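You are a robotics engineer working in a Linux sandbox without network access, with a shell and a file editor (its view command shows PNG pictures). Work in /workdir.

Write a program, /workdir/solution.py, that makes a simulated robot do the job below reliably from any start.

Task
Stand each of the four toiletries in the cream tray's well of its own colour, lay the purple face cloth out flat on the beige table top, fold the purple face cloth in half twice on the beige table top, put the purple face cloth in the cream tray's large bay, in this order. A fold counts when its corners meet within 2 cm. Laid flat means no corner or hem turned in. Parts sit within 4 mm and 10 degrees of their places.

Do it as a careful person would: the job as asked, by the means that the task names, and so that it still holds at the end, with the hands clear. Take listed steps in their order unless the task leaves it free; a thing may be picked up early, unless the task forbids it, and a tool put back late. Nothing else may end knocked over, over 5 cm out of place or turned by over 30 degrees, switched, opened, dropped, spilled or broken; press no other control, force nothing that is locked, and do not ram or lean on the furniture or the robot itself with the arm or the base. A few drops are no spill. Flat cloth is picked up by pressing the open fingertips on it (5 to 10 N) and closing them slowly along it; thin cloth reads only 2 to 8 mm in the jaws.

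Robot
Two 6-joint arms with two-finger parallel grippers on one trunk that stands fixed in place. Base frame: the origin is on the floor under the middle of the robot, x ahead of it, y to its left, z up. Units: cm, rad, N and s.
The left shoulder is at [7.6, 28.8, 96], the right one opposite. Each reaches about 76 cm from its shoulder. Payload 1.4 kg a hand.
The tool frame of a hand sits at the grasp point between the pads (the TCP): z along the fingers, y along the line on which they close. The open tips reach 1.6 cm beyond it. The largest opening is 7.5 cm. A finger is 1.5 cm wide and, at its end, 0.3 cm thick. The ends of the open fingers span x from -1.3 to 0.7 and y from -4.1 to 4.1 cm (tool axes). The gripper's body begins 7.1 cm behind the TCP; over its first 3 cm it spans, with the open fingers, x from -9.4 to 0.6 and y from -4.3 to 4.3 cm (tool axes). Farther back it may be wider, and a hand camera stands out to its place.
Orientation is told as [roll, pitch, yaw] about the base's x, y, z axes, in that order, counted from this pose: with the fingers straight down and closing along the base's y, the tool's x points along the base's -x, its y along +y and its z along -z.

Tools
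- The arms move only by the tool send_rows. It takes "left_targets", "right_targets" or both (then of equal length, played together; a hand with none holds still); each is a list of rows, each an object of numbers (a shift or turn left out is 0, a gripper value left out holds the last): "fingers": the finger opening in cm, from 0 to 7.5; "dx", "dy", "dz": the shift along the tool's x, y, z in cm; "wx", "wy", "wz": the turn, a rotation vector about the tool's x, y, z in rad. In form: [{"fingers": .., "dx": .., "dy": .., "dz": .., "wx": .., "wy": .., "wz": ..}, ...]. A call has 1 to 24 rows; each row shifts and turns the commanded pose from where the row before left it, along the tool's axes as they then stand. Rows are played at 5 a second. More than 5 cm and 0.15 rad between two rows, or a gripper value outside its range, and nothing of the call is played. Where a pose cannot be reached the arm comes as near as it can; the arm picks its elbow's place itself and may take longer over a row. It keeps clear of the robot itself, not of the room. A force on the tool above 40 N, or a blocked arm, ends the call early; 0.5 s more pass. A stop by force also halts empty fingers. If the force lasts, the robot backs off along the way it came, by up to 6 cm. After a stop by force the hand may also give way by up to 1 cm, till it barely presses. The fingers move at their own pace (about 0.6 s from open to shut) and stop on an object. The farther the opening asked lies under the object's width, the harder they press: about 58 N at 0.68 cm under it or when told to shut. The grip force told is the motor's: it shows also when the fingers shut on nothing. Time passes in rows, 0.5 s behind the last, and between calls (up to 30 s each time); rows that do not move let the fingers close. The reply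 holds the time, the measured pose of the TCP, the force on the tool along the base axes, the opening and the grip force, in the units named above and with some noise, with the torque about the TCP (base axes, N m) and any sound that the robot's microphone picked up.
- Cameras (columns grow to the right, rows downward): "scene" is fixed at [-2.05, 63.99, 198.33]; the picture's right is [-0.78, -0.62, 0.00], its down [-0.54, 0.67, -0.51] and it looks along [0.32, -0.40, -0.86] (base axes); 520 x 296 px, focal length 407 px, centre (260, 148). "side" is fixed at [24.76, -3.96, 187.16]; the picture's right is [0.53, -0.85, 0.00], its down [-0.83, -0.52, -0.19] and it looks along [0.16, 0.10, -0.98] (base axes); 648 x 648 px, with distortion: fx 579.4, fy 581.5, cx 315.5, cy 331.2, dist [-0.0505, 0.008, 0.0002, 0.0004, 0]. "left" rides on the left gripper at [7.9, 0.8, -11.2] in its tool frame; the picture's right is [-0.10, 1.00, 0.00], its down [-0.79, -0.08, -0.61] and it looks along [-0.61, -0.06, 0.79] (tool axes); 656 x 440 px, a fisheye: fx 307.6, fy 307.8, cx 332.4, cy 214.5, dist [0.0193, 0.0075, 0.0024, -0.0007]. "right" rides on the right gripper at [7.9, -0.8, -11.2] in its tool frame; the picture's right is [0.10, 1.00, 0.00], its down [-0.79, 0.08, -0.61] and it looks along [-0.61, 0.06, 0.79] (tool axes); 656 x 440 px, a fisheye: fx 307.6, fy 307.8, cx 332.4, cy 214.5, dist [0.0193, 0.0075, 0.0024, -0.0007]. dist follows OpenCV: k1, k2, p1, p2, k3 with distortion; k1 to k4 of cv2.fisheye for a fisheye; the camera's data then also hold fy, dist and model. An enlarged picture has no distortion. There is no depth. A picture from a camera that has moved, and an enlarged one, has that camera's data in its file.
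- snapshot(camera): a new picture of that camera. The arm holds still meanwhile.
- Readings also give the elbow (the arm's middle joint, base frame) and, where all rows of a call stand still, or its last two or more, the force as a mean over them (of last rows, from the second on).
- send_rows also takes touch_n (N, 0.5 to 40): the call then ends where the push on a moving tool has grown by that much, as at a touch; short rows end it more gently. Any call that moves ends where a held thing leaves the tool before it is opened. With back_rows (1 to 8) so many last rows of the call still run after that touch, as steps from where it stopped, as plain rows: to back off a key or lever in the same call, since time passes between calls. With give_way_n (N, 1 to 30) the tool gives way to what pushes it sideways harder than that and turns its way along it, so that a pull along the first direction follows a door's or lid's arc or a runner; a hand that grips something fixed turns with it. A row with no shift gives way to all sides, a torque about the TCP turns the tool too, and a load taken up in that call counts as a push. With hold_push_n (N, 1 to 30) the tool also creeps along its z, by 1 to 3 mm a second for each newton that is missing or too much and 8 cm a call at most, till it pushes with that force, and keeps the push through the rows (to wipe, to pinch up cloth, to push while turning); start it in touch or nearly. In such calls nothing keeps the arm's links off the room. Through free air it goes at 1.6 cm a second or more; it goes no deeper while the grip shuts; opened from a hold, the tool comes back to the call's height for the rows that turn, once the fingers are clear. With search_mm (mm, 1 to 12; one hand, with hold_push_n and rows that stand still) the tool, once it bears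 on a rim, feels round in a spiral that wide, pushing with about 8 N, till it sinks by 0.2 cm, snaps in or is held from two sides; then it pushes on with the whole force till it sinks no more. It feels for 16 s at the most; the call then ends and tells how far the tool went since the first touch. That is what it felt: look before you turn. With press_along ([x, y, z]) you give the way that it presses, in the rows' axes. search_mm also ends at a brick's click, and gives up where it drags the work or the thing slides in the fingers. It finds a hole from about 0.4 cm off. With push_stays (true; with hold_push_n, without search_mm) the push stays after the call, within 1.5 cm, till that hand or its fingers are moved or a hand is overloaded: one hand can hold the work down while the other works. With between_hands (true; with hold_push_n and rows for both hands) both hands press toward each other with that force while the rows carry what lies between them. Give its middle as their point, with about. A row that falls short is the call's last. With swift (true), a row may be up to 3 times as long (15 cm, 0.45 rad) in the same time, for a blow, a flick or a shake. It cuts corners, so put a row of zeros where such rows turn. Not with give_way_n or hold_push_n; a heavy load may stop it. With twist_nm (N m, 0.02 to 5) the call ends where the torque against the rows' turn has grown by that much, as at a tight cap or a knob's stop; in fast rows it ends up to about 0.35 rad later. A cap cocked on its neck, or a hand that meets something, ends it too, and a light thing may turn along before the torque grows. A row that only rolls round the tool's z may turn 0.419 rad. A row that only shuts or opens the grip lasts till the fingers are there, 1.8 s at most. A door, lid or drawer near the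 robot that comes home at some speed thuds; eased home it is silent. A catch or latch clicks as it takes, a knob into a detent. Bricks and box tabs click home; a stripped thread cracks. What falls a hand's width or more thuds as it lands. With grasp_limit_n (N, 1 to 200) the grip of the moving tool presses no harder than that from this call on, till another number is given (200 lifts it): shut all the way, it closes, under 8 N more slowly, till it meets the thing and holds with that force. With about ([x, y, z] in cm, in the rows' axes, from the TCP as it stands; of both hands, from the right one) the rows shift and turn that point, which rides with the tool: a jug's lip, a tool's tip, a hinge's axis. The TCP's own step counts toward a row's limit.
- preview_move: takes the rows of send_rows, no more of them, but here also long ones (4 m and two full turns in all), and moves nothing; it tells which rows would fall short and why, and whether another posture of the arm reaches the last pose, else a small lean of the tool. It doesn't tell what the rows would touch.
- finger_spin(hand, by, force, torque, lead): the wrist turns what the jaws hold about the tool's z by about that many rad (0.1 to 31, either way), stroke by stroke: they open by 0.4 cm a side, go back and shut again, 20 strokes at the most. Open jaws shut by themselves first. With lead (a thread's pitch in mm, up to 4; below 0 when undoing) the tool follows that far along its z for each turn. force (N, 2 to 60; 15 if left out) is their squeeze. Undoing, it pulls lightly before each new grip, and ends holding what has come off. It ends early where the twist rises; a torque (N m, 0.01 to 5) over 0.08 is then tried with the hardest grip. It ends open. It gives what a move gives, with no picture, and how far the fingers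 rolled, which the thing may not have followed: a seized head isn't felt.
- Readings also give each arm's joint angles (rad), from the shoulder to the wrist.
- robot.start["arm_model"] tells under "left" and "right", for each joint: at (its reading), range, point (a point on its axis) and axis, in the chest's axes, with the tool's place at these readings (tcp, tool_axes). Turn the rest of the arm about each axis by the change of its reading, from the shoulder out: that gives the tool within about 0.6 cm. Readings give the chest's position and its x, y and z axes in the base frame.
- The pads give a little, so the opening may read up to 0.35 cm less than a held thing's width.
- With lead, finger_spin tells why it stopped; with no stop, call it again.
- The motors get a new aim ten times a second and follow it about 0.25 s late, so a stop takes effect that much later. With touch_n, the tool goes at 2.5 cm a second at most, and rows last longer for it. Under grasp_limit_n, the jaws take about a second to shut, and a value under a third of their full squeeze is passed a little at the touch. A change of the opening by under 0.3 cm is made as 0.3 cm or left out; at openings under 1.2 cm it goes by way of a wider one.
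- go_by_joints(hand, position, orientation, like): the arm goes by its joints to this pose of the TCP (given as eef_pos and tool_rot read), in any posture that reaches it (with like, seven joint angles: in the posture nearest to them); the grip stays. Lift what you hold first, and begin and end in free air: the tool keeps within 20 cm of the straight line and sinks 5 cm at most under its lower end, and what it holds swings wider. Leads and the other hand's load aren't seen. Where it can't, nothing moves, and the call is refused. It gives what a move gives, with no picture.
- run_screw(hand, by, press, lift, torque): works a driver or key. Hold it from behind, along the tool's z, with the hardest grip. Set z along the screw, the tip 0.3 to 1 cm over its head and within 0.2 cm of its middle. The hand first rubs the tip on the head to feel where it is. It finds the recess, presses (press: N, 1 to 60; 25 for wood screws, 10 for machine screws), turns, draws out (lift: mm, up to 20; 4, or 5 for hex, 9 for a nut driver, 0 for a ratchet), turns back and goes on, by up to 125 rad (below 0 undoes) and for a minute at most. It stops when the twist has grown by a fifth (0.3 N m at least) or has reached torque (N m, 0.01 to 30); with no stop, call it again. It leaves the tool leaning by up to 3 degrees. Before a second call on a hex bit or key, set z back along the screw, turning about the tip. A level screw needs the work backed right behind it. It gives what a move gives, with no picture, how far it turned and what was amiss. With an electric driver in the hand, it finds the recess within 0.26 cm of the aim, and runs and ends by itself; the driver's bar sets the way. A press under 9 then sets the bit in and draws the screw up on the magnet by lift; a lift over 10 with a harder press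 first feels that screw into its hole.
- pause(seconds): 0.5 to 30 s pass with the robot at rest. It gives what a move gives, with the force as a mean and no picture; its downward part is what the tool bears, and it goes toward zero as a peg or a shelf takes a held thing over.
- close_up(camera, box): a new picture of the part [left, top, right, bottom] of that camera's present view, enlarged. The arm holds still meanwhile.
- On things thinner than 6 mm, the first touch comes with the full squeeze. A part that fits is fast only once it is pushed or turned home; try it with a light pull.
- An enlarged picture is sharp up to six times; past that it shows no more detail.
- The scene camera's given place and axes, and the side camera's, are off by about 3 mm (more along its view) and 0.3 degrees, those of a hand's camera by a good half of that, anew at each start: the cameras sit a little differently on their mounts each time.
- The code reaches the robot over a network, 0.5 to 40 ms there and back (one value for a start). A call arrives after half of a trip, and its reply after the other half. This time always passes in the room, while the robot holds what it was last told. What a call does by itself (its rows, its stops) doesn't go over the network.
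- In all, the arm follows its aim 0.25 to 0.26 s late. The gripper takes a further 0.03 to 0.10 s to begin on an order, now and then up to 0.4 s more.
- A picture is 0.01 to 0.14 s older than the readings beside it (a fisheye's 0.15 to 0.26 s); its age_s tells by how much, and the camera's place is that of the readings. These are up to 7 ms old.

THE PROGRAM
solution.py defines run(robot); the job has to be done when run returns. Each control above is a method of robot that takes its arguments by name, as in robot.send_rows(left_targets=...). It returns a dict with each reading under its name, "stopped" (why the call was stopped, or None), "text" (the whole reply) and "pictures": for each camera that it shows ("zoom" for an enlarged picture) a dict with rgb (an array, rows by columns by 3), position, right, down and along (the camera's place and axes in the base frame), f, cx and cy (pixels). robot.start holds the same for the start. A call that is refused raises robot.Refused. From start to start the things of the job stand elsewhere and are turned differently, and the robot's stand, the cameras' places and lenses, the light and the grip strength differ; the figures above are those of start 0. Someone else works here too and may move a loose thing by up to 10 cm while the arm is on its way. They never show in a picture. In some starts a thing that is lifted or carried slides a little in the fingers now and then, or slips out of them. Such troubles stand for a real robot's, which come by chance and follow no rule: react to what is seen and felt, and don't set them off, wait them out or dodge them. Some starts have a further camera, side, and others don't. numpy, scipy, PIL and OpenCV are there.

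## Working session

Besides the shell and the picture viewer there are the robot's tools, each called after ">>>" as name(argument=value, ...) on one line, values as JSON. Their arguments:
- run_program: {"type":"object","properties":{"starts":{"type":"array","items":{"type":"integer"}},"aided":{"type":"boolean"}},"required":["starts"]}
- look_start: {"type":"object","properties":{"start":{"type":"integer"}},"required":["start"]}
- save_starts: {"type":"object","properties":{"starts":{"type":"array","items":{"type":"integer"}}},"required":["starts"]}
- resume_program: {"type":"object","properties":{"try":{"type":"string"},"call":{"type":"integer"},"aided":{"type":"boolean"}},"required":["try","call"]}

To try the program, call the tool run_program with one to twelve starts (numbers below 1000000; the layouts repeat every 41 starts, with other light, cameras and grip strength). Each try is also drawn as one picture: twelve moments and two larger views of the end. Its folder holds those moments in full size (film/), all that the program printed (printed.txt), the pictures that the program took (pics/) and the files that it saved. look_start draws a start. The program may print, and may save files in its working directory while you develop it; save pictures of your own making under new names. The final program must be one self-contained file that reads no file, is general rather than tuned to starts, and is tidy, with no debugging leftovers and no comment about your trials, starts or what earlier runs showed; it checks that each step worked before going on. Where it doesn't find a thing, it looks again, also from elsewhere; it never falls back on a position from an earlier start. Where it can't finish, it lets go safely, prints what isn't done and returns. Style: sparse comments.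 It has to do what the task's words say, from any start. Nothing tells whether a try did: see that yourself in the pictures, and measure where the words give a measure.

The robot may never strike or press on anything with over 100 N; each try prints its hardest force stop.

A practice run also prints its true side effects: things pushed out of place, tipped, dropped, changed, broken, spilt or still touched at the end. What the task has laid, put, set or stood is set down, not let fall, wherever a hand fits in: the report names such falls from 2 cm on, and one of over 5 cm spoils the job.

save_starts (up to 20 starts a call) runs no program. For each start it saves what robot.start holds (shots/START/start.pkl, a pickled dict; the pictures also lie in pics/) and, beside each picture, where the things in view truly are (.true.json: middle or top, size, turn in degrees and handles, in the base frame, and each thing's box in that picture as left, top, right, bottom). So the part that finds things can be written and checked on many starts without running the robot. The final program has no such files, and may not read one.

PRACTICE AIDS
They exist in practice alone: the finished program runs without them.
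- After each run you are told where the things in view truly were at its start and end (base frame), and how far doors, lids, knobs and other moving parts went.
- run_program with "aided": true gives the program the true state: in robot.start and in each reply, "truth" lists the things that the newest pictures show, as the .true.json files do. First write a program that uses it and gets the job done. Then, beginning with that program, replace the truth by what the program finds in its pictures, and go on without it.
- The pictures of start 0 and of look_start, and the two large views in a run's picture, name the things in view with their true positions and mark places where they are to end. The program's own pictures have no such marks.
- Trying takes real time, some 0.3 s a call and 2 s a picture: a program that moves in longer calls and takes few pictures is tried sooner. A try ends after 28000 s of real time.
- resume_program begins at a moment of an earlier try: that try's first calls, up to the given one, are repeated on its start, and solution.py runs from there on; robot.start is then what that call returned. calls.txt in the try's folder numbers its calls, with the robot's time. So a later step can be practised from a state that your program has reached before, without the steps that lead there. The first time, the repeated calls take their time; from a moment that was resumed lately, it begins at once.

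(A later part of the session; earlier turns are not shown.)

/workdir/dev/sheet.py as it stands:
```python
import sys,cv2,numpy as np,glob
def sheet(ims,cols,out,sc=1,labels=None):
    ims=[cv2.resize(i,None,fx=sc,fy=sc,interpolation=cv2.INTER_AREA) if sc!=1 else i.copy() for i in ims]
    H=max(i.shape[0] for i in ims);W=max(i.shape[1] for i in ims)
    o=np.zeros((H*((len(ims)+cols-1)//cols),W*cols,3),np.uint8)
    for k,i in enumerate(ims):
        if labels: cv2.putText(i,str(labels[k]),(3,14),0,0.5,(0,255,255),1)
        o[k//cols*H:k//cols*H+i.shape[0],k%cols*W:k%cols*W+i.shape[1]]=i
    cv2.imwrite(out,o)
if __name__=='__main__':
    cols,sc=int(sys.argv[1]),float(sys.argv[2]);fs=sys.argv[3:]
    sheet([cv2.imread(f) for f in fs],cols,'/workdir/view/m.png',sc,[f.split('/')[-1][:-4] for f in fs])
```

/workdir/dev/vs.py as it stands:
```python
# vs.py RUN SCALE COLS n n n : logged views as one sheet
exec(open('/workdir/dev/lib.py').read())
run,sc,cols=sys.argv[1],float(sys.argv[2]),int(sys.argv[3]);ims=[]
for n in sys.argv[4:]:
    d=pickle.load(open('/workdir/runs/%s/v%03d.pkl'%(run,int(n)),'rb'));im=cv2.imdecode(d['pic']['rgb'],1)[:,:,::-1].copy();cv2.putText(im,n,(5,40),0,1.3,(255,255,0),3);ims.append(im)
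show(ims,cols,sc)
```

```bash
cd /workdir; cat src/i_hands.py; cat src/x_trace.py
```

```text
LEANS = rad(np.arange(-15, 41, 5))
# How far inside a hem the jaws' middle starts and ends, their opening, the hand's roll before and after, and how deep it is aimed.
Scoop = collections.namedtuple('Scoop', 'start end opening rolls depth')


def awkwardness(lean, gap):
    """What it costs a hand on the table top to lean so and to have only this much room."""
    return np.where(gap > 0.1, np.maximum(lean, -3 * lean) + 0.5 / (np.clip(gap, 0.1, 1.5) + 0.3), np.inf)


def aimed(heading, lean, yaw):
    """Fingers leaning toward `heading`, and turned about themselves to face `yaw`."""
    return tool(heading, lean) @ turn(np.asarray(heading - yaw)[..., None] * UP)


def rolled(R, inward, roll):
    """Tool axes tipped so that the fingers point `inward` by this angle."""
    return turn(-roll * lifted(left_of(inward), 0)) @ R


def yielding(arm, xy, depth):
    """How far the soft arm slides outward when it is aimed `depth` under the table top."""
    return 0.022 * depth * (norm(xy - arm.kin.base) - 20) * unit(xy - arm.kin.base)


class ClothHands:
    """Looks at the cloth, pinches it, carries it and lets it go."""
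    OPEN, EMPTY = 3.5, 0.135
    SCOOPS = {2: Scoop(0.5, 3.0, 5.0, rad([8, 14]), 1.5), 4: Scoop(2.3, 2.3, 7.0, rad([14, 20]), 1.0)}

    def __init__(self, bot):
        self.bot, self.world = bot, bot.world
        self.setbacks, self.dice = 0, np.random.default_rng(0)

    def whim(self, *shape):
        """A random cost that grows with each setback in a row, so that the next try differs."""
        return 0.4 * self.setbacks * self.dice.random(shape)

    def viewpoint(self, arm, centre, aside):
        """(cost, pose) from which this hand's camera takes in the cloth about `centre`."""
        side = np.sign(arm.kin.base[1])
        back, shift, yaw, lean = (a.ravel() for a in np.meshgrid([22, 18, 27, 33], np.array([0, 6, 13, -6]), rad([0, 20, 40, -15]), rad([20, 30])))
        yaw = -side * (yaw + 0.012 * aside)
        R = tool(yaw, lean)
        eye = centre + np.c_[-back, side * (aside + shift)]
        p = lifted(eye, 101.0) - (R @ CAMERA) * [1, 1, 0]
        cost = np.abs(back - 22 - 25 * (lean - 0.35)) / 10 + np.abs(shift) / 10 + np.abs(yaw - bearing(centre - eye) * 0.4) + lean + self.whim(len(lean))
        cost[(arm.room(p, R, self.OPEN, elbow=0.7) < 2) | (norm(p[:, :2] - arm.kin.base) < 17)] = np.inf
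        return cost.min(), (p[cost.argmin()], R[cost.argmin()])

    def observe(self, centre, z):
        """The cloth's whole outline at the height z, looked for about `centre`; None if it is not there."""
        bot, views, target = self.bot, [], centre
        for aside in (17, 22, 13):
            options = {arm: self.viewpoint(arm, target, aside) for arm in bot.arms}
            if max(cost for cost, _ in options.values()) > 2.2:
                arm = min(bot.arms, key=lambda a: norm(target - a.kin.base))
                options = {arm: self.viewpoint(arm, target, 14 - aside)}
                if not np.isfinite(options[arm][0]):
                    options[arm] = 0, bot.lookout(arm, target, ahead=aside)
                bot.make_way(arm, options[arm][1][0])
            bot.go({arm: pose for arm, (_, pose) in options.items()}, fingers=7.5, rest=2)
            views += [bot.look(arm) for arm in options]
            outline = Outline(views, centre, z=z)
            if not outline.found:
                return None
            trace('outline', bot, outline)
            if outline.seen.mean() > 0.93:
                break
            centre = outline.centre
            target = (centre + outline.ring[~outline.seen].mean(0)) / 2
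        return outline

    def pinch_axes(self, arm, xy, yaw=None, low=74.5):
        """(cost, tool axes) for a pinch at `xy` with both fingertips level, facing `yaw` or the reverse if possible."""
        heading = arm.heading(xy)
        wanted = heading if yaw is None else heading + wrap(yaw - heading, np.pi)
        yaws, leans = (a.ravel() for a in np.meshgrid(wanted + rad([0, -12, 12, -25, 25, -45, 45, -70, 70]), LEANS))
        R = tool(yaws, leans)
        gap = np.min([arm.room(*by_tip(lifted(xy, z), R), self.OPEN, elbow=elbow) for z, elbow in ((low, 1.0), (81, 0.8))], 0)
        cost = awkwardness(leans, gap) + np.abs(yaws - wanted) - 0.28
        return cost.min(), R[cost.argmin()]

    def edge_axes(self, arm, spots, opening, roll=0.0, ignore=()):
        """(cost, level tool axes at the first spot) for each of the two ways to close across an edge
        that passes through the spots, [(xy, inward), ...]."""
        turns, leans = np.meshgrid([np.pi / 2, -np.pi / 2], LEANS)
        gap, low = 9.0, 74.5 + opening / 2 * math.sin(roll)
        for xy, inward in spots:
            R = rolled(tool(bearing(inward) + turns, leans), inward, roll)
            for z, elbow in ((low, 1.0), (81, 0.8)):
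                gap = np.minimum(gap, arm.room(*by_tip(lifted(xy, z), R), opening, ignore, elbow))
        yaws = bearing(spots[0][1]) + turns
        cost = awkwardness(leans, gap) + 0.25 * np.abs(wrap(yaws - arm.heading(spots[0][0])))
        return [(cost[k, j], tool(yaws[k, j], leans[k, j])) for j, k in enumerate(cost.argmin(0)) if np.isfinite(cost[k, j])]

    def leans(self, arm, xy, inward, side, stops):
        """What each of the LEANS costs a hand that closes across a hem and passes the stops, (way inward, height, roll, opening)."""
        yaw, gap = bearing(inward) + side * np.pi / 2, np.full(len(LEANS), 9.0)
        for s, z, roll, opening in stops:
            if gap.max() > 0.1:
                pose = by_tip(lifted(xy + s * inward, z), rolled(tool(yaw, LEANS), inward, roll))
                gap = np.minimum(gap, arm.room(*pose, opening, elbow=1.0 if z < 80 else 0.8))
        return awkwardness(LEANS, gap) + 0.15 * abs(wrap(yaw - arm.heading(xy)))

    def peek_pose(self, arm, corner, outward, slant=0.15):
        """(cost, pose) from which the hand's camera sees a corner closely and from outside, `slant` off the vertical."""
        swing, away, lean, z = (a.ravel() for a in np.meshgrid(rad([0, -15, 15, -30, 30, -45, 45, -70, 70]), [3, 0, 6, -2.3], rad([0, 12, 24]), [81.0, 84, 88]))
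        yaw = bearing(-outward) + swing
        p, R = by_tip(lifted(corner - away[:, None] * toward(yaw), z), tool(yaw, lean))
        eye = p + R @ CAMERA - lifted(corner, TABLE_Z + 1)
        cost = np.abs(swing) + 2 * np.abs(np.arctan2(norm(eye[:, :2]), eye[:, 2]) - slant) + (z - 81) / 15 + 0.3 * lean
        cost[arm.room(p, R, 7.5, flying=True) < 1] = np.inf
        return cost.min(), (p[cost.argmin()], R[cost.argmin()])

    def peek(self, corners):
        """Enlarged views of corners, [(xy, outward), ...]."""
        bot, views = self.bot, []
        choices = [min(((*self.peek_pose(arm, *corner), arm) for arm in bot.arms), key=lambda choice: choice[0]) for corner in corners]
        if not all(np.isfinite(cost) for cost, _, _ in choices):
            raise Trouble('a corner cannot be looked at')
        together = len({arm for _, _, arm in choices}) == 2
        if together:
            bot.go({arm: pose for _, pose, arm in choices}, fingers=7.5, rest=2)
        for (xy, outward), (_, pose, arm) in zip(corners, choices):
            if not together:
                bot.make_way(arm, xy)
                bot.go({arm: pose}, fingers=7.5, rest=2)
            views.append(bot.enlarge(arm, lifted(xy - 2 * outward, TABLE_Z + 1), 6.0))
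            trace('peek', bot, views[-1], xy, outward)
        return views

    def apart(self, poses):
        """The clearance between the two hands at these poses."""
        (a, ra), (b, rb) = (arm.balls(arm.kin.inverse(p, R)[0], self.OPEN) for arm, (p, R) in poses.items())
        return (norm(a[:, None] - b) - ra[:, None] - rb).min()

    def hover(self, spots, opening=7.5):
        """Takes the hands over their spots, {arm: (xy, tool axes)}, and gives their views."""
        bot = self.bot
        goals = {arm: by_tip(lifted(xy, 81.0), R) for arm, (xy, R) in spots.items()}
        if len(goals) == 1:
            bot.make_way(*goals.keys(), *(g[0] for g in goals.values()))
        if any(arm.room(*pose, opening) < 0.5 for arm, pose in goals.items()):
            opening = self.OPEN
        bot.go(goals, fingers=opening, rest=2)
        return {arm: bot.look(arm) for arm in goals}

    def close_on(self, spots, opening=OPEN, lightly=0.0):
        """Presses the open fingertips on the cloth and shuts them. Gives the hands that caught nothing."""
        bot = self.bot
        depths = {arm: min(1.7, 1.7 * (norm(xy - arm.kin.base) / 45) ** 2 - lightly) if lightly else 1.7 for arm, (xy, _) in spots.items()}
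        bot.play({arm: [by_tip(lifted(xy, 77.0), R)] for arm, (xy, R) in spots.items()}, step=2.5, fingers=opening, rest=1)
        bot.play({arm: [by_tip(lifted(xy, 75.2), R), by_tip(lifted(xy, 74.3), R), by_tip(lifted(xy - yielding(arm, xy, depths[arm]), TABLE_Z - depths[arm]), R)]
                  for arm, (xy, R) in spots.items()}, step=1.5, rest=1, press=True)
        bot.grip(spots, 0.0)
        trace('pinch', bot, spots)
        return [arm for arm in spots if arm.opening < self.EMPTY]

    def smooth_out(self, spots, opening):
        """Undoes a pinch: presses the pleat down again and opens the fingers along the cloth."""
        bot = self.bot
        bot.play({arm: [by_tip(lifted(xy - yielding(arm, xy, 1.2), TABLE_Z - 1.2), R)] for arm, (xy, R) in spots.items()}, step=1.5, rest=1, press=True)
        bot.grip(spots, opening + 0.5)
        bot.rise({arm: arm.pose[0][2] + 2.5 for arm in spots}, step=2.5)

    def pinch(self, corners, inset=2.0, lightly=0.0):
        """Pinches the cloth at its corners, {arm: (corner, tool axes)}. Gives the corners as they were last seen."""
        bot, todo, corners = self.bot, list(corners), dict(corners)
        for attempt in range(4):
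            spots = {arm: (corners[arm][0].at + inset * corners[arm][0].inward, corners[arm][1]) for arm in todo}
            if attempt:
                bot.grip(todo, self.OPEN)
                bot.rise({arm: arm.pose[0][2] + 6.5 for arm in todo})
                for arm, (xy, R) in spots.items():
                    spots[arm] = xy, self.along_weave(arm, corners[arm][0], xy, R)
                    bot.play({arm: [by_tip(lifted(xy, 81.0), spots[arm][1])]}, fingers=7.5, rest=2)
            views = {arm: bot.look(arm) for arm in todo} if attempt else self.hover(spots)
            for arm, view in views.items():
                old, R = corners[arm][0], spots[arm][1]
                close = Outline([view], old.at, 16)
                corner = close.nearest(old.at, 3.0) if close.found else None
                trace('close', bot, arm, close, old, corner)
                if corner is None and not (close.found and norm(close.ring - old.at).min() < 1.5):
                    raise Trouble('the cloth has shifted')
                corners[arm] = corner or old, R
                spots[arm] = corners[arm][0].at + (inset + 0.3 * attempt) * corners[arm][0].inward, R
            todo = self.close_on(spots, lightly=lightly * (attempt < 2))
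            if not todo:
                return {arm: corner for arm, (corner, _) in corners.items()}
        raise Trouble('the fingers catch no cloth')

    def along_weave(self, arm, corner, xy, R):
        """Other axes than R that close along an edge of the corner, as the cloth pleats best that way; R if there are none."""
        other = self.bot.other(arm)
        for edge in sorted(corner.edges, key=lambda edge: abs(abs(wrap(bearing(edge) - facing(R), np.pi)) - 1.0)):
            cost, axes = self.pinch_axes(arm, xy, bearing(edge))
            if np.isfinite(cost) and self.apart({arm: by_tip(lifted(xy, 76), axes), other: other.pose}) > 3:
                return axes
        return R

    def scoop(self, arm, edge, inward, R, layers):
        """Takes hold of all layers at a hem: one finger presses on them while the other comes in along the table top."""
        bot, (start, end, opening, rolls, depth) = self.bot, self.SCOOPS[layers]
        view = self.hover({arm: (edge + start * inward, rolled(R, inward, rolls[0]))})[arm]
        shift = hem_shift(view, edge, inward)
        if shift is None:
            raise Trouble('the cloth has shifted')

        def pose(width, z):
            roll = math.asin(min(opening * math.sin(rolls[0]) / max(width, 1), math.sin(rolls[1])))
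            xy = edge + (shift + end + (start - end) * width / opening) * inward
            return by_tip(lifted(xy - yielding(arm, xy, max(TABLE_Z - z, 0)), z + max(width, 1) / 2 * math.sin(roll)), rolled(R, inward, roll))

        bot.play({arm: [pose(opening, 78.2)]}, step=2.5, fingers=opening, rest=1)
        for z in TABLE_Z - depth * np.array([1, 0.5, 0.1]):
            widths = np.linspace(min(arm.opening, opening), 0, 9)
            down = [pose(widths[0], level) for level in (75.4, 74.4, z)]
            done = (bot.play({arm: down[2 * (arm.tip[2] < 76):]}, step=1.5, rest=1, press=True)
                    and bot.play({arm: [pose(w, z) for w in widths[1:]]}, fingers=widths, rest=3, press=True))
            if done:
                break
        trace('scoop', bot, {arm: (edge + shift * inward, inward, R)})
        if not done or not 0.3 < arm.opening < 2.5 or (arm.tip[:2] - edge) @ inward < shift + end - 1.6:
            self.slip_out(arm, -2 * inward, opening)
            raise Trouble('the fingers did not get all layers')

    def reaching(self, arm, tip, yaw):
        """The pose with the fingertips at `tip`, facing `yaw`, that leans the least; None if there is none."""
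        heading, leans = arm.heading(tip), np.arange(0, 1.0, 0.03)
        p, R = by_tip(tip, aimed(heading, leans, heading + np.clip(wrap(yaw - heading), -1.85, 1.85)))
        q, margin = arm.kin.inverse(p, R)
        good = (margin > 0.16) & (q[:, 2] > (0.95 if tip[2] < 80 else 0.8))
        return (p[good.argmax()], R[good.argmax()]) if good.any() else None

    def carrying(self, arm, tip, yaw):
        """Like `reaching`, but gives up some of the yaw or of the distance where need be."""
        tip, heading = np.asarray(tip, float), arm.heading(tip)
        for short, share in itertools.product(np.arange(0, 7.0), (1, 0.6, 0)):
            pose = self.reaching(arm, tip - lifted(short * toward(heading), 0), heading + share * wrap(yaw - heading))
            if pose:
                return pose
        raise Trouble(f'the {arm.name} hand does not reach that far')

    def carry(self, ways, step=2.5, rest=0):
        """Moves hands that hold cloth through their poses, {arm: [pose, ...]}."""
        for _ in range(4):
            if self.bot.play(ways, step=step, rest=rest, press=True) or any(arm.opening < self.EMPTY for arm in ways):
                break
            if self.bot.forced:
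                raise Trouble(f'stopped with the cloth: {self.bot.stopped}')
            done = min(np.argmin([norm(p - arm.pose[0]) for p, _ in way]) for arm, way in ways.items())
            ways = {arm: way[min(done + ('short' in self.bot.stopped), len(way) - 1):] for arm, way in ways.items()}
        if any(arm.opening < self.EMPTY for arm in ways):
            raise Trouble('the cloth has left the fingers')

    def release(self, arms):
        self.bot.grip(arms, self.OPEN)
        self.bot.rise({arm: arm.pose[0][2] + 7 for arm in arms}, step=2.5)

    def slip_out(self, arm, way, opening):
        """Lets go of a scooped hem, drawing the lower finger from under it."""
        p, R = arm.pose
        share = next((s for s in (1, 0.6, 0.3) if arm.room(p + lifted(s * way, 0), R, opening, elbow=0.6) > 0.2), 0)
        self.bot.move(arm, p + lifted(share * way, 0), fingers=opening, rest=2)
        self.bot.rise({arm: arm.pose[0][2] + 7}, step=2.5)

    def slide(self, xy, way, top):
        """Presses the open fingertips on a stack of this height and slides it along."""
        bot = self.bot
        cost, R, arm = min(((*self.pinch_axes(arm, xy, bearing(way), top), arm) for arm in bot.arms), key=lambda option: option[0])
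        if not np.isfinite(cost):
            raise Trouble('the cloth cannot be reached')
        self.hover({arm: (xy, R)})
        stops = [(xy, top + 1.5), (xy, top - 2.0), (xy + way, top - 2.0)]
        bot.play({arm: [by_tip(lifted(at, z), R) for at, z in stops]}, step=1.0, fingers=self.OPEN, rest=2)
        bot.rise({arm: arm.pose[0][2] + 7}, step=2.5)

    def let_go(self):
        """Lays down whatever a failed step has left in the fingers."""
        arms = [arm for arm in self.bot.arms if arm.opening < 2.0]
        holding = [arm for arm in arms if arm.opening >= self.EMPTY and arm.tip[2] > 79]
        ways = {}
        for arm in holding:
            for z in (76.0, 80.0, 88.0):
                pose = self.reaching(arm, lifted([max(arm.tip[0] - 0.4 * (arm.tip[2] - z), 31), arm.tip[1]], z), facing(arm.pose[1]))
                if pose and arm.room(*pose, self.OPEN) > 0.3:
                    ways[arm] = [pose]
                    break
        if ways:
            self.bot.play(ways, step=2.5)
        if arms:
            self.release(arms)


import pickle, time, traceback
_log = open('log.txt', 'w') if __name__ != '__main__' else None
_S = dict(t=0, n=0, T={}, t0=time.time(), calls=0)
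np.set_printoptions(suppress=True, linewidth=200, precision=2)
NAMES = dict(blue='shower gel bottle', orange='shampoo bottle', pink='hand cream jar', green='deodorant stick')


def say(*a):
    _log.write('%5.1f ' % _S['t'] + ' '.join(str(round(x, 2) if isinstance(x, float) else x) for x in a) + '\n'); _log.flush()


def spy(robot):
    for name in ('send_rows', 'snapshot', 'pause', 'close_up'):
        def wrapped(_f=getattr(robot, name), **k):
            r = _f(**k); _S['calls'] += 1
            for t in r.get('truth', []): _S['T'][t['name']] = t
            _S['t'] = r.get('time_s', _S['t'])
            return r
        setattr(robot, name, wrapped)
    for t in robot.start.get('truth', []): _S['T'][t['name']] = t


def draw(o,C=None,size=300,half=24,marks=()):
    g=np.stack(np.meshgrid(np.linspace(half,-half,size),np.linspace(half,-half,size)),-1)[...,::-1]+o.centre
    im=np.zeros((size,size,3))
    for v in o.views[::-1]:
        s=v.at(v.raw,lifted(g,74.3));ok=np.isfinite(s[...,0])&((v.at(v.hidden,lifted(g,74.3))<.5)|(im.sum(2)==0));im[ok]=s[ok]
    im=im.astype(np.uint8).copy();px=lambda p:tuple(((half-(np.array(p)[:2]-o.centre))[::-1]*size/2/half).astype(int).tolist())
    for p,s in zip(o.ring[::3],o.seen[::3]):im[min(max(px(p)[1],0),size-1),min(max(px(p)[0],0),size-1)]=(0,255,0) if s else (255,0,0)
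    for c in o.corners:cv2.circle(im,px(c.at),3,(0,255,255),1);cv2.putText(im,'%.0f'%(10*c.squareness),px(c.at-3*c.inward),0,.4,(0,0,0),1)
    if C is not None:
        for i,p in enumerate(C):cv2.circle(im,px(p),2,(255,255,0),-1);cv2.putText(im,str(i),px(np.array(p[:2])+[.5,-.7]),0,.35,(255,255,0),1)
    for p in marks:cv2.drawMarker(im,px(p),(255,0,0),1,8,1)
    return im


def corners():
    return np.array(_S['T']['purple face cloth']['own_corners']) if 'purple face cloth' in _S['T'] else None


def keep(im, tag):
    _S['k'] = _S.get('k', 0) + 1
    cv2.imwrite('c%02d_%s.png' % (_S['k'], tag), np.ascontiguousarray(im[:, :, ::-1]))
    return _S['k']


def trace(kind, bot, *a):
    if kind == 'send':
        rows, reply = a
        say('  send', _S['calls'], [(m.name[0], len(r), m.pose[0].round(2).tolist(), m.opening, m.force.round().tolist()) for m, r in rows.items()], (bot.stopped or '')[:110])
        if _S.get('cine'):
            cine(bot, _S['cine'])
    elif kind == 'look':
        arm, v = a; _S['n'] += 1; W = bot.world
        pickle.dump(dict(x=W.x, known=W.known, filled=W.filled, loose=W.loose, leaflet=W.leaflet, cov=W.cov, slack=arm.slack, calls=_S['calls'], origin=v.origin, axes=v.axes, tint=v.tint, arm=arm.name, pose=arm.pose, held=arm.held,
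                         pic=dict(rgb=cv2.imencode('.jpg', v.raw[:, :, ::-1], [1, 97])[1], f=v.focal[0], fy=v.focal[1], cx=v.centre[0], cy=v.centre[1], dist=v.dist), T=_S['T']), open('v%03d.pkl' % _S['n'], 'wb'))
        say(' look', _S['n'], arm.name, [len(g[1]) for g in v.fit.lines], v.confirms, 'kit', W.pose('kit'), 'red', W.pose('red'), 'sl', np.degrees(arm.slack).round(1), 'real', round(time.time() - _S['t0']))
    elif kind == 'load':
        arm, v, foot, axis, share = a; c = arm.held[0]; t = _S['T'].get(NAMES[c]); k = _S['T'].get('cream shower kit tray')
        seat = placed(bot.world.pose('kit'), well(c)); extra = ''
        if t and k: extra = 'true', np.array(t['centre'][:2]) - placed(np.r_[k['centre'][:2], rad(k['yaw'])], well(c)), t.get('foot_top_z'), t.get('tilt')
        say(' load', c, 'off', foot[:2] - seat, 'z', foot[2], 'tilt', np.degrees(axis[:2]), 'moved', foot - arm.load()[1], 'share', share, *extra)
    elif kind == 'outline':
        o = a[0]; k = keep(draw(o, corners()), 'o'); t = _S['T'].get('purple face cloth', {})
        pickle.dump(dict(ring=o.ring, seen=o.seen, T=t, views=list(range(_S['n'] - len(o.views) + 1, _S['n'] + 1)), centre=o.centre), open('o%02d.pkl' % k, 'wb'))
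        say('OUTLINE', k, 'seen', o.seen.mean(), 'area', o.area / CLOTH_SIDE ** 2, 'open', t.get('lies_open'), t.get('own_corners'), 'call', _S['calls'])
    elif kind == 'close':
        arm, o, old, c = a
        if o.found:
            o.centre = old.at; k = keep(draw(o, corners(), half=8, marks=[old.at]), 'n')
        say(' close', arm.name, _S.get('k'), 'shift', c and c.at - old.at, c and c.squareness, 'true', corners() is not None and norm(corners()[:, :2] - (c or old).at).min())
    elif kind == 'pinch':
        say(' PINCH', [(m.name[0], m.opening, (m.tip - lifted(xy, 0)).round(1).tolist(), m.force.round().tolist(), round(math.degrees(facing(R))), round(math.degrees(math.acos(min(1, -R[2, 2]))))) for m, (xy, R) in a[0].items()])
    elif kind == 'under':
        arm, o, end, c = a
        if o.found:
            o.centre = end; keep(draw(o, corners(), half=8, marks=[end]), 'u')
        say(' under', arm.name, _S.get('k'), 'shift', c and c.at - end, c and c.squareness, 'true', cs())
    elif kind == 'laid':
        say(' laid', [(m.name[0], (m.tip - lifted(xy, 0)).round(1).tolist()) for m, xy in a[0].items()], cs())
    elif kind == 'lower':
        say(' LOWER', _S['calls'], [(m.name[0], l and round(float(l), 2), round(float(a[1][m]), 1), m.opening) for m, l in a[0].items()], 'hem', a[2], 'view', _S['n'], cs())
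    elif kind == 'scoop':
        say(' SCOOP', [(m.name[0], m.opening, round(float((m.tip[:2] - e) @ i), 1), round(math.degrees(facing(R))), round(math.degrees(math.acos(min(1, -R[2, 2])))), m.force.round().tolist()) for m, (e, i, R) in a[0].items()], cs())
    elif kind == 'peek':
        v, xy, outward = a; _S['k'] = _S.get('k', 0) + 1; p = dict(v.picture); p['rgb'] = cv2.imencode('.png', p['rgb'][:, :, ::-1])[1]
        pickle.dump(dict(pic=p, C=corners(), at=xy, outward=outward, tint=v.tint, view=_S['n'], stage=_S.get('stage')), open('z%02d.pkl' % _S['k'], 'wb'))
        say(' peek', _S['k'], xy, (v.picture['position'] - lifted(xy, 75)).round(1))
    elif kind == 'mid':
        if corners() is None: return
        spots, ahead = a; c = corners()[:, :2]
        if min(m.opening for m in spots) > 2:
            q = near_and_far(c); _S['idx'] = np.array([[norm(c - p).argmin() for p in pair] for pair in q]); _S['mids'] = q.mean(0)
        say(' MID', [(m.name[0], 'aim', round(float((xy - mid) @ ahead), 2), 'tip', round(float((m.tip[:2] - mid) @ ahead), 2), round(float((m.tip[:2] - mid) @ left_of(ahead)), 1), m.opening) for (m, (xy, R)), mid in zip(spots.items(), _S['mids'])], 'sides', norm(c[_S['idx'][0]] - c[_S['idx'][1]]), 'z', corners()[_S['idx'].ravel(), 2], 'view', _S['n'])
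    elif kind == 'tent':
        if corners() is None: return say(' TENT', a[0].round(2).tolist())
        c = corners()[:, :2][_S['idx']]; along = unit((bot.left.tip - bot.right.tip)[:2])
        true = [[(2 * m.tip[:2] - c[0, k] - c[1, k]) @ left_of(along), (c[0, k] - c[1, k]) @ along, norm(c[0, k] - c[1, k])] for k, m in enumerate(bot.arms)]
        say(' TENT', a[0].round(2).tolist(), 'true', np.round(true, 2).tolist(), [m.opening for m in bot.arms], 'view', _S['n'])
    elif kind == 'bottles':
        say('BOTTLES', _S['calls'], truth_bottles())
    elif kind == 'glance':
        if _S.get('filming'): [bot.look(m) for m in bot.arms]
    elif kind == 'film':
        if _S.get('filming'):
            film(bot.robot, a[0][:2] - [8, 0], 20, cam='scene')
    elif kind == 'stage':
        _S['stage'] = a
        say('STAGE', _S['calls'], *a, corners() is not None and spread4(), cs())
        if a[0] and 'idx' in _S: say('FOLD', a[0], *(fold1() if a[0] == 1 else fold2(a[2])))
    elif kind == 'trouble':
        say('TROUBLE', _S['calls'], str(a[0])[:150], '' if isinstance(a[0], Trouble) else traceback.format_exc()[-900:])
    else:
        say(kind, _S['calls'], *a)


def cs():
    c = corners()
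    return None if c is None else c.round(1).tolist()


def truth_bottles():
    k = _S['T'].get('cream shower kit tray')
    return k and {c: ((np.array(_S['T'][n]['centre'][:2]) - placed(np.r_[k['centre'][:2], rad(k['yaw'])], well(c))).round(1).tolist(), _S['T'][n]['foot_top_z'][0]) for c, n in NAMES.items()}


def film(robot, centre, half=22, tag='f', cam=None):
    cam = cam or ('side' if _S.get('side', True) else 'scene')
    if cam not in _S:
        try:
            _S[cam] = robot.snapshot(camera=cam)['pictures'][cam]
        except robot.Refused:
            _S['side'] = False
            return film(robot, centre, half, tag)
    p = _S[cam]
    d = lifted(centre, 77) - p['position']; z = d @ p['along']
    u, v, s = p['cx'] + p['f'] * (d @ p['right']) / z, p['cy'] + p['f'] * (d @ p['down']) / z, p['f'] * half / z
    h, w = p['rgb'].shape[:2]
    im = robot.close_up(camera=cam, box=[int(max(u - s, 0)), int(max(v - s, 0)), int(min(u + s, w)), int(min(v + s, h))])['pictures']['zoom']['rgb']
    k = keep(cv2.resize(im, None, fx=400 / max(im.shape), fy=400 / max(im.shape), interpolation=cv2.INTER_AREA), tag)
    say('FILM', k, {a: b for a, b in _S['T'].get('purple face cloth', {}).items() if a not in ('name', 'corners')})


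def revive(robot, run, call=10 ** 9):
    import glob
    spy(robot)
    robot.start['pictures'] = pickle.load(open('/workdir/shots/0/start.pkl', 'rb'))['pictures']
    bot = Bot(robot); W = bot.world
    ds = [pickle.load(open(f, 'rb')) for f in sorted(glob.glob('/workdir/runs/%s/v*.pkl' % run))]
    d = [d for d in ds if d.get('calls', 0) <= call][-1]
    W.x, W.known, W.filled, W.loose, W.leaflet = d['x'], d['known'], d['filled'], d.get('loose', {}), d.get('leaflet')
    W.cov = d.get('cov', np.diag(np.square(([0.002] * 6 + [0.002] * 3 + [0.1] * 3) * 2 + [0.1, 0.1, 0.001] + [0.1, 0.1, 0.005] * 2)))
    for arm in bot.arms:
        arm.tint = [e['tint'] for e in ds if e['arm'] == arm.name][0]
    return bot


def spread4():
    c = corners()[:, :2]
    D = np.sort([norm(a - b) for a, b in itertools.combinations(c, 2)])
    return D.round(1).tolist()


def variant():
    import os
    for k in range(1000):
        try:
            os.mkdir('/workdir/view/lock%d' % k)
            return k
        except FileExistsError:
            pass


def layers(order, way):
    """corners L1..L4 relative to L1: (u away from the robot, v outward, z)"""
    c = corners()[list(order)]; d = c[:, :2] - c[0, :2]; u = left_of(way) * np.sign(left_of(way)[0])
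    return 'L1', c[0].round(1).tolist(), 'L2..4', np.c_[d @ u, d @ way, c[:, 2]][1:].round(1).tolist(), 'spread', spread4()[-1]


def zoom_dump(bot, arm, view, c, half=4.5, tag='z'):
    uv = view.project(c); h = half * view.focal[0] / norm(c - view.origin)
    box = np.clip([uv[0] - h, uv[1] - h, uv[0] + h, uv[1] + h], 0, [656, 440] * 2).astype(int).tolist()
    z = bot.robot.close_up(camera=arm.name, box=box)['pictures']['zoom']
    _S['k'] = _S.get('k', 0) + 1
    pickle.dump(dict(rgb=cv2.imencode('.png', z['rgb'][:, :, ::-1])[1], f=z['f'], cx=z['cx'], cy=z['cy'], origin=view.origin, axes=view.axes, C=corners(), at=c, tint=view.tint, tag=tag, view=_S['n']), open('z%02d.pkl' % _S['k'], 'wb'))
    return z


def own(order):
    """like layers, in the frame of the stack's own lower sheet is not known: distances only"""
    c = corners()[list(order)]
    return {'%d%d' % (i + 1, j + 1): round(float(norm(c[i, :2] - c[j, :2])), 1) for i, j in itertools.combinations(range(4), 2)}, c.round(1).tolist()


def cine(bot, arm, box=(150, 60, 510, 420)):
    time.sleep(0.25)
    im = bot.robot.close_up(camera=arm.name, box=list(box))['pictures']['zoom']['rgb']
    k = keep(np.clip(cv2.resize(im, (420, 420), interpolation=cv2.INTER_AREA) * 1.3, 0, 255).astype(np.uint8), 'c')
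    say('CINE', k, arm.tip.round(1).tolist(), arm.opening, corners()[list(_S['order'])].round(1).tolist(), spread4()[-1])


def fold1():
    """top corner minus bottom corner, left and right: (u away from the robot, v to the left, z)"""
    c = corners(); top, bottom = c[_S['idx'][0]], c[_S['idx'][1]]
    v = unit((bottom[0] - bottom[1])[:2]); d = (top - bottom)[:, :2]
    return np.c_[d @ -left_of(v), d @ v, top[:, 2], bottom[:, 2]].round(1).tolist(), 'hems', norm((top[0] - top[1])[:2]).round(1), norm((bottom[0] - bottom[1])[:2]).round(1), 'idx', _S['idx'].ravel()


def fold2(side):
    """side: the lifted one (0 left); L1..L4"""
    (t0, t1), (b0, b1) = _S['idx'] if side == 0 else _S['idx'][:, ::-1]
    return layers((b1, t1, t0, b0), np.array([0, -1.0 if side == 0 else 1.0]))
```

```bash
cd /workdir; for r in $(ls runs | grep ^069); do echo "== $r $(grep -h VARIANT runs/$r/log.txt)"; grep -hE " TENT| FOLD 1|shape" runs/$r/log.txt | grep -B3 -A0 -E "FOLD 1" >/dev/null; grep -hE " TENT| FOLD 1" runs/$r/log.txt | sed -e 's/hems.*//' -e 's/view.*//' | cut -c1-170; done
```

```text
== 069_start211   0.0 VARIANT 0
119.2  TENT [[0.31, -0.57], [-1.16, -0.13]] true [[0.35, -0.32, 25.71], [-0.92, -0.01, 26.1]] [0.35, 0.27] 
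129.9  TENT [[-0.1, -1.32], [-0.2, -0.64]] true [[0.03, -0.97, 25.53], [0.18, -0.37, 25.61]] [0.36, 0.34] 
140.3  TENT [[-0.15, -1.14], [-0.13, -0.57]] true [[-0.13, -0.88, 25.43], [0.22, -0.28, 25.51]] [0.41, 0.38] 
155.1 FOLD 1 [[-1.5, -0.7, 74.3, 74.3], [-1.7, -0.5, 75.0, 74.3]] 
== 069_start215   0.0 VARIANT 0
 93.5  TENT [[0.61, 0.87], [1.0, 0.58]] true [[-0.16, 0.89, 25.62], [0.7, 0.39, 25.6]] [0.37, 0.31] 
104.0  TENT [[-0.1, 0.59], [0.14, 0.55]] true [[-0.62, 0.7, 25.8], [-0.01, 0.4, 25.5]] [0.35, 0.35] 
113.6  TENT [[0.71, 0.6], [0.68, 0.56]] true [[-0.02, 0.67, 25.6], [0.39, 0.46, 25.3]] [0.37, 0.35] 
128.4 FOLD 1 [[-4.0, 0.8, 74.4, 74.3], [-3.6, 0.3, 74.3, 74.3]] 
== 069_start216   0.0 VARIANT 0
150.8  TENT [[1.39, -1.43], [2.15, -1.89]] true [[1.06, -1.03, 25.8], [1.7, -1.28, 23.41]] [0.39, 0.35] 
170.0  TENT [[-0.4, -2.27], [3.12, -3.13]] true [[-0.46, -1.92, 25.22], [2.71, -2.58, 24.25]] [0.35, 0.43] 
185.2 FOLD 1 [[-1.4, -3.3, 74.3, 75.0], [3.3, -3.0, 74.3, 74.5]] 
== 069_start217   0.0 VARIANT 1
183.7  TENT [[1.14, 0.85], [1.86, 0.02]] true [[1.02, 0.55, 23.9], [1.95, 0.46, 24.8]] [0.47, 0.47] 
198.5  TENT [[1.47, 0.57], [2.48, -0.09]] true [[1.27, 1.04, 22.31], [2.21, 0.57, 23.8]] [0.47, 0.66] 
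213.4  TENT [[1.27, 0.55], [3.22, 0.0]] true [[0.62, 0.74, 22.31], [3.17, 0.24, 23.4]] [0.66, 0.62] 
228.1 FOLD 1 [[-1.1, 0.6, 74.3, 74.3], [2.2, 0.5, 74.9, 74.6]] 
== 069_start233   0.0 VARIANT 1
 90.4  TENT [[1.25, 0.97], [0.81, 1.28]] true [[0.96, 0.92, 23.95], [0.7, 1.19, 25.06]] [0.54, 0.51] 
106.2  TENT [[1.57, 1.36], [0.22, 1.67]] true [[1.48, 1.5, 23.86], [0.08, 1.81, 22.79]] [0.44, 0.44] 
125.7  TENT [[1.31, 1.23], [-0.14, 1.68]] true [[1.09, 1.34, 23.57], [-0.25, 1.66, 22.5]] [0.41, 0.65] 
141.3 FOLD 1 [[-2.2, 1.6, 74.6, 74.3], [-3.4, 2.0, 74.6, 74.3]] 
== 069_start234   0.0 VARIANT 0
 93.0  TENT [[0.38, -0.7], [1.33, -1.08]] true [[-0.1, -1.05, 25.63], [1.06, -0.76, 23.72]] [0.42, 0.32] 
103.7  TENT [[0.06, 0.41], [-0.82, -0.29]] true [[-0.42, -0.21, 25.4], [-0.88, -0.08, 23.8]] [0.36, 0.4] 
114.5  TENT [[0.34, 0.54], [0.25, -0.22]] true [[-0.21, 0.1, 25.5], [-0.15, 0.11, 24.7]] [0.36, 0.38] 
130.2 FOLD 1 [[-0.8, 0.2, 74.5, 74.3], [-0.9, -0.4, 74.8, 74.3]] 
== 069_start236   0.0 VARIANT 0
 96.8  TENT [[1.5, -0.29], [1.14, -0.99]] true [[1.76, -0.24, 26.01], [0.96, -0.63, 25.7]] [0.46, 0.38] 
111.2  TENT [[0.49, -1.52], [1.26, -1.89]] true [[0.4, -1.25, 25.1], [1.23, -1.68, 25.91]] [0.43, 0.46] 
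125.9  TENT [[-0.89, -1.89], [0.86, -2.56]] true [[-0.5, -1.68, 24.81], [0.79, -2.1, 25.43]] [0.73, 0.43] 
141.1 FOLD 1 [[-1.0, -1.5, 75.5, 74.8], [-1.1, -1.7, 74.5, 74.3]] 
== 069_start238   0.0 VARIANT 1
 72.0  TENT [[0.26, -2.24], [0.5, -1.65]] true [[0.24, -2.14, 24.22], [0.84, -1.94, 24.21]] [0.55, 0.47] 
 86.5  TENT [[0.52, -2.64], [0.94, -1.96]] true [[0.57, -2.34, 24.13], [1.18, -2.11, 23.52]] [0.7, 0.62] 
100.8  TENT [[0.35, -2.85], [1.95, -2.52]] true [[0.35, -2.6, 24.04], [2.03, -2.57, 23.34]] [0.6, 0.44] 
116.0 FOLD 1 [[-0.5, -3.1, 75.4, 74.4], [1.4, -2.9, 74.9, 74.3]] 
253.1  TENT [[1.46, -1.05], [2.1, -1.0]] true [[1.22, -1.05, 24.0], [1.93, -1.06, 24.3]] [0.44, 0.57] 
267.5  TENT [[1.94, -0.72], [1.36, -0.45]] true [[1.53, -0.55, 24.62], [1.38, -0.43, 24.42]] [0.78, 0.6] 
281.9  TENT [[1.37, -0.34], [1.35, -0.57]] true [[1.02, -0.25, 23.91], [1.2, -0.45, 24.0]] [0.44, 0.6] 
297.3 FOLD 1 [[-0.5, -1.0, 75.4, 74.3], [0.2, -1.1, 75.4, 74.3]] 
== 069_start239   0.0 VARIANT 1
== 069_start240   0.0 VARIANT 0
 97.3  TENT [[2.22, -1.46], [0.78, -0.34]] true [[1.66, -1.05, 25.8], [0.52, -0.56, 26.1]] [0.39, 0.39] 
108.0  TENT [[2.11, -1.11], [0.52, -0.05]] true [[1.69, -0.95, 25.8], [0.44, -0.46, 26.0]] [0.39, 0.39] 
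123.3  TENT [[1.43, -1.16], [1.07, -0.67]] true [[1.54, -1.08, 25.8], [0.83, -0.88, 25.7]] [0.39, 0.44] 
139.3 FOLD 1 [[-4.8, -2.2, 75.0, 74.3], [-3.9, -2.3, 74.3, 74.3]] 
177.5  TENT [[2.03, -0.83], [1.77, -0.99]] true [[1.39, -1.17, 25.98], [1.39, -0.87, 26.06]] [0.39, 0.36] 
188.6  TENT [[1.9, -1.36], [1.92, -1.09]] true [[1.41, -1.53, 25.98], [1.7, -1.15, 25.16]] [0.42, 0.42] 
203.3  TENT [[1.83, -1.6], [2.48, -1.44]] true [[1.26, -1.93, 26.21], [2.2, -1.46, 24.77]] [0.52, 0.44] 
218.7 FOLD 1 [[-2.6, -1.3, 75.4, 74.3], [-2.9, -1.5, 74.3, 74.3]] 
== 069_start241   0.0 VARIANT 1
 95.3  TENT [[0.53, 0.36], [0.49, 1.24]] true [[0.63, 0.67, 25.1], [0.92, 1.02, 23.4]] [0.45, 0.45] 
106.6  TENT [[1.1, 1.83], [nan, nan]] true [[1.08, 2.25, 24.64], [0.06, 2.4, 20.27]] [0.48, 0.48] 
122.2  TENT [[nan, nan], [nan, nan]] true [[0.96, 2.81, 24.59], [-0.54, 3.26, 15.95]] [0.48, 0.8] 
137.6 FOLD 1 [[-0.5, 3.0, 74.3, 74.3], [-1.6, 3.3, 74.3, 74.3]] 
253.6  TENT [[2.04, 0.9], [1.4, 0.25]] true [[1.42, 0.95, 24.81], [1.39, 0.34, 24.0]] [0.58, 0.64] 
265.6  TENT [[1.13, 0.6], [1.32, -0.13]] true [[0.6, 0.82, 23.8], [1.15, 0.23, 24.2]] [0.42, 0.42] 
285.5  TENT [[0.98, 1.34], [nan, nan]] true [[0.33, 1.23, 24.31], [0.5, 1.06, 20.31]] [0.61, 0.67] 
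301.8 FOLD 1 [[-0.1, 1.9, 74.7, 74.3], [-0.3, 1.6, 75.2, 74.3]] 
```

```bash
cd /workdir; for r in 215 240 233 211; do echo "== $r"; grep -E " MID| TENT| FOLD 1|shape|STAGE" runs/069_start$r/log.txt | grep -B6 "FOLD 1" | cut -c1-260; done; ls runs/069_start215 | head -50
```

```text
== 215
104.0  TENT [[-0.1, 0.59], [0.14, 0.55]] true [[-0.62, 0.7, 25.8], [-0.01, 0.4, 25.5]] [0.35, 0.35] view 22
108.3  MID [('l', 'aim', 0.04, 'tip', 0.54, -2.0, 4.27), ('r', 'aim', -0.78, 'tip', -0.16, 2.2, 4.25)] sides [28.61 28.81] z [75.  74.3 75.  74.4] view 22
112.1  MID [('l', 'aim', 0.04, 'tip', 0.06, -2.2, 0.37), ('r', 'aim', -0.78, 'tip', -0.4, 2.2, 0.35)] sides [25.6 25.4] z [74.9 74.3 75.  74.3] view 22
113.6  TENT [[0.71, 0.6], [0.68, 0.56]] true [[-0.02, 0.67, 25.6], [0.39, 0.46, 25.3]] [0.37, 0.35] view 24
128.4 shape 84 [15.17 15.6  29.94 30.31] [0.41 0.94 0.42 0.41] 0.54
128.4 STAGE 84 1 1 1 [3.6, 4.1, 29.4, 29.4, 29.9, 30.4] [[36.9, 14.0, 74.3], [36.6, -15.4, 74.3], [33.0, -15.1, 74.3], [32.9, 14.8, 74.4]]
128.4 FOLD 1 [[-4.0, 0.8, 74.4, 74.3], [-3.6, 0.3, 74.3, 74.3]] hems 29.9 29.4 idx [3 2 0 1]
== 240
108.0  TENT [[2.11, -1.11], [0.52, -0.05]] true [[1.69, -0.95, 25.8], [0.44, -0.46, 26.0]] [0.39, 0.39] view 23
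117.4  MID [('l', 'aim', -0.88, 'tip', -0.31, -2.5, 4.29), ('r', 'aim', -0.55, 'tip', -0.68, 1.8, 4.29)] sides [28.   28.21] z [74.3 74.5 75.  74.4] view 23
121.8  MID [('l', 'aim', -0.88, 'tip', -0.57, -2.1, 0.39), ('r', 'aim', -0.55, 'tip', -0.55, 2.1, 0.44)] sides [26.2 25.8] z [74.3 74.5 74.9 74.3] view 23
123.3  TENT [[1.43, -1.16], [1.07, -0.67]] true [[1.54, -1.08, 25.8], [0.83, -0.88, 25.7]] [0.39, 0.44] view 25
139.3 shape 79 [13.08 14.61 29.9  31.96] [2.56 0.84 0.74 0.42] 0.49
139.3 STAGE 79 1 None 0 [4.5, 5.2, 27.7, 29.4, 29.5, 31.9] [[38.8, 20.4, 74.3], [39.6, -9.0, 74.3], [35.8, -11.4, 74.3], [34.1, 18.1, 75.0]]
139.3 FOLD 1 [[-4.8, -2.2, 75.0, 74.3], [-3.9, -2.3, 74.3, 74.3]] hems 29.5 29.4 idx [3 2 0 1]
--
188.6  TENT [[1.9, -1.36], [1.92, -1.09]] true [[1.41, -1.53, 25.98], [1.7, -1.15, 25.16]] [0.42, 0.42] view 37
193.4  MID [('l', 'aim', -0.74, 'tip', -0.18, -2.2, 4.21), ('r', 'aim', -0.8, 'tip', -0.97, 2.9, 4.21)] sides [28.56 27.32] z [74.3 74.4 75.  74.4] view 37
201.8  MID [('l', 'aim', -0.74, 'tip', -0.41, -2.2, 0.55), ('r', 'aim', -0.8, 'tip', -0.85, 2.8, 0.44)] sides [26.57 25.24] z [74.3 74.4 74.9 74.4] view 37
203.3  TENT [[1.83, -1.6], [2.48, -1.44]] true [[1.26, -1.93, 26.21], [2.2, -1.46, 24.77]] [0.52, 0.44] view 39
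218.7 shape 128 [13.93 14.77 29.94 31.38] [0.4  1.43 0.87 0.46] 0.51
218.7 STAGE 128 1 1 0 [3.0, 3.2, 28.4, 29.6, 29.8, 31.3] [[36.5, 19.7, 74.3], [37.5, -9.9, 74.3], [34.7, -11.5, 74.3], [33.9, 18.3, 75.4]]
218.7 FOLD 1 [[-2.6, -1.3, 75.4, 74.3], [-2.9, -1.5, 74.3, 74.3]] hems 29.8 29.6 idx [3 2 0 1]
== 233
106.2  TENT [[1.57, 1.36], [0.22, 1.67]] true [[1.48, 1.5, 23.86], [0.08, 1.81, 22.79]] [0.44, 0.44] view 23
115.2  MID [('l', 'aim', -0.4, 'tip', -0.42, -1.1, 5.88), ('r', 'aim', -0.69, 'tip', 0.28, 2.5, 5.95)] sides [29.01 26.21] z [74.3 74.6 74.7 74.3] view 23
124.1  MID [('l', 'aim', -0.4, 'tip', -0.49, -1.5, 0.65), ('r', 'aim', -0.69, 'tip', -0.45, 2.1, 0.68)] sides [24.45 22.66] z [74.3 74.6 74.6 74.3] view 23
125.7  TENT [[1.31, 1.23], [-0.14, 1.68]] true [[1.09, 1.34, 23.57], [-0.25, 1.66, 22.5]] [0.41, 0.65] view 25
141.3 shape 78 [13.55 15.32 30.23 31.84] [0.48 0.28 2.35 0.46] 0.51
141.3 STAGE 78 1 None 1 [2.7, 3.9, 28.0, 29.4, 29.7, 31.4] [[36.4, 6.5, 74.3], [37.8, -23.2, 74.3], [34.3, -21.4, 74.6], [34.1, 8.0, 74.6]]
141.3 FOLD 1 [[-2.2, 1.6, 74.6, 74.3], [-3.4, 2.0, 74.6, 74.3]] hems 29.4 29.7 idx [3 2 0 1]
== 211
129.9  TENT [[-0.1, -1.32], [-0.2, -0.64]] true [[0.03, -0.97, 25.53], [0.18, -0.37, 25.61]] [0.36, 0.34] view 26
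134.4  MID [('l', 'aim', -0.56, 'tip', -0.42, -2.0, 4.26), ('r', 'aim', 0.0, 'tip', 0.39, 2.1, 4.24)] sides [29.11 28.5 ] z [74.3 75.  74.5 74.3] view 26
138.8  MID [('l', 'aim', -0.56, 'tip', -0.31, -2.0, 0.41), ('r', 'aim', 0.0, 'tip', 0.05, 2.3, 0.38)] sides [25.83 25.51] z [74.3 75.  74.4 74.3] view 26
140.3  TENT [[-0.15, -1.14], [-0.13, -0.57]] true [[-0.13, -0.88, 25.43], [0.22, -0.28, 25.51]] [0.41, 0.38] view 28
155.1 shape 89 [15.63 15.95 29.86 30.55] [0.93 0.82 0.32 0.37] 0.55
155.1 STAGE 89 1 1 0 [1.7, 1.8, 29.1, 29.5, 29.7, 30.2] [[34.1, -14.7, 74.3], [32.4, -15.2, 75.0], [32.2, 14.3, 74.3], [33.7, 15.0, 74.3]]
155.1 FOLD 1 [[-1.5, -0.7, 74.3, 74.3], [-1.7, -0.5, 75.0, 74.3]] hems 29.5 29.7 idx [2 1 3 0]
c01_o.png
c02_n.png
c03_n.png
c04_n.png
c05_n.png
c06_o.png
c07_o.png
c08_o.png
c10_o.png
c11_o.png
calls.txt
film
film.png
log.txt
o01.pkl
o06.pkl
o07.pkl
o08.pkl
o10.pkl
o11.pkl
pics
printed.txt
solution.py
v001.pkl
v002.pkl
v003.pkl
v004.pkl
v005.pkl
v006.pkl
v007.pkl
v008.pkl
v009.pkl
v010.pkl
v011.pkl
v012.pkl
v013.pkl
v014.pkl
v015.pkl
v016.pkl
v017.pkl
v018.pkl
v019.pkl
v020.pkl
v021.pkl
v022.pkl
v023.pkl
v024.pkl
v025.pkl
v026.pkl
v027.pkl
```

```bash
cd /workdir; export OMP_NUM_THREADS=1; python3 dev/sheet.py 4 1.2 runs/069_start215/c06_o.png runs/069_start215/c07_o.png runs/069_start240/c06_o.png runs/069_start240/c07_o.png runs/069_start240/c10_o.png runs/069_start240/c11_o.png runs/069_start233/c06_o.png runs/069_start233/c07_o.png; cp view/m.png view/m1.png; python3 dev/vs.py 069_start215 0.9 2 23 24 25 26
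```

```text
(no output)
```

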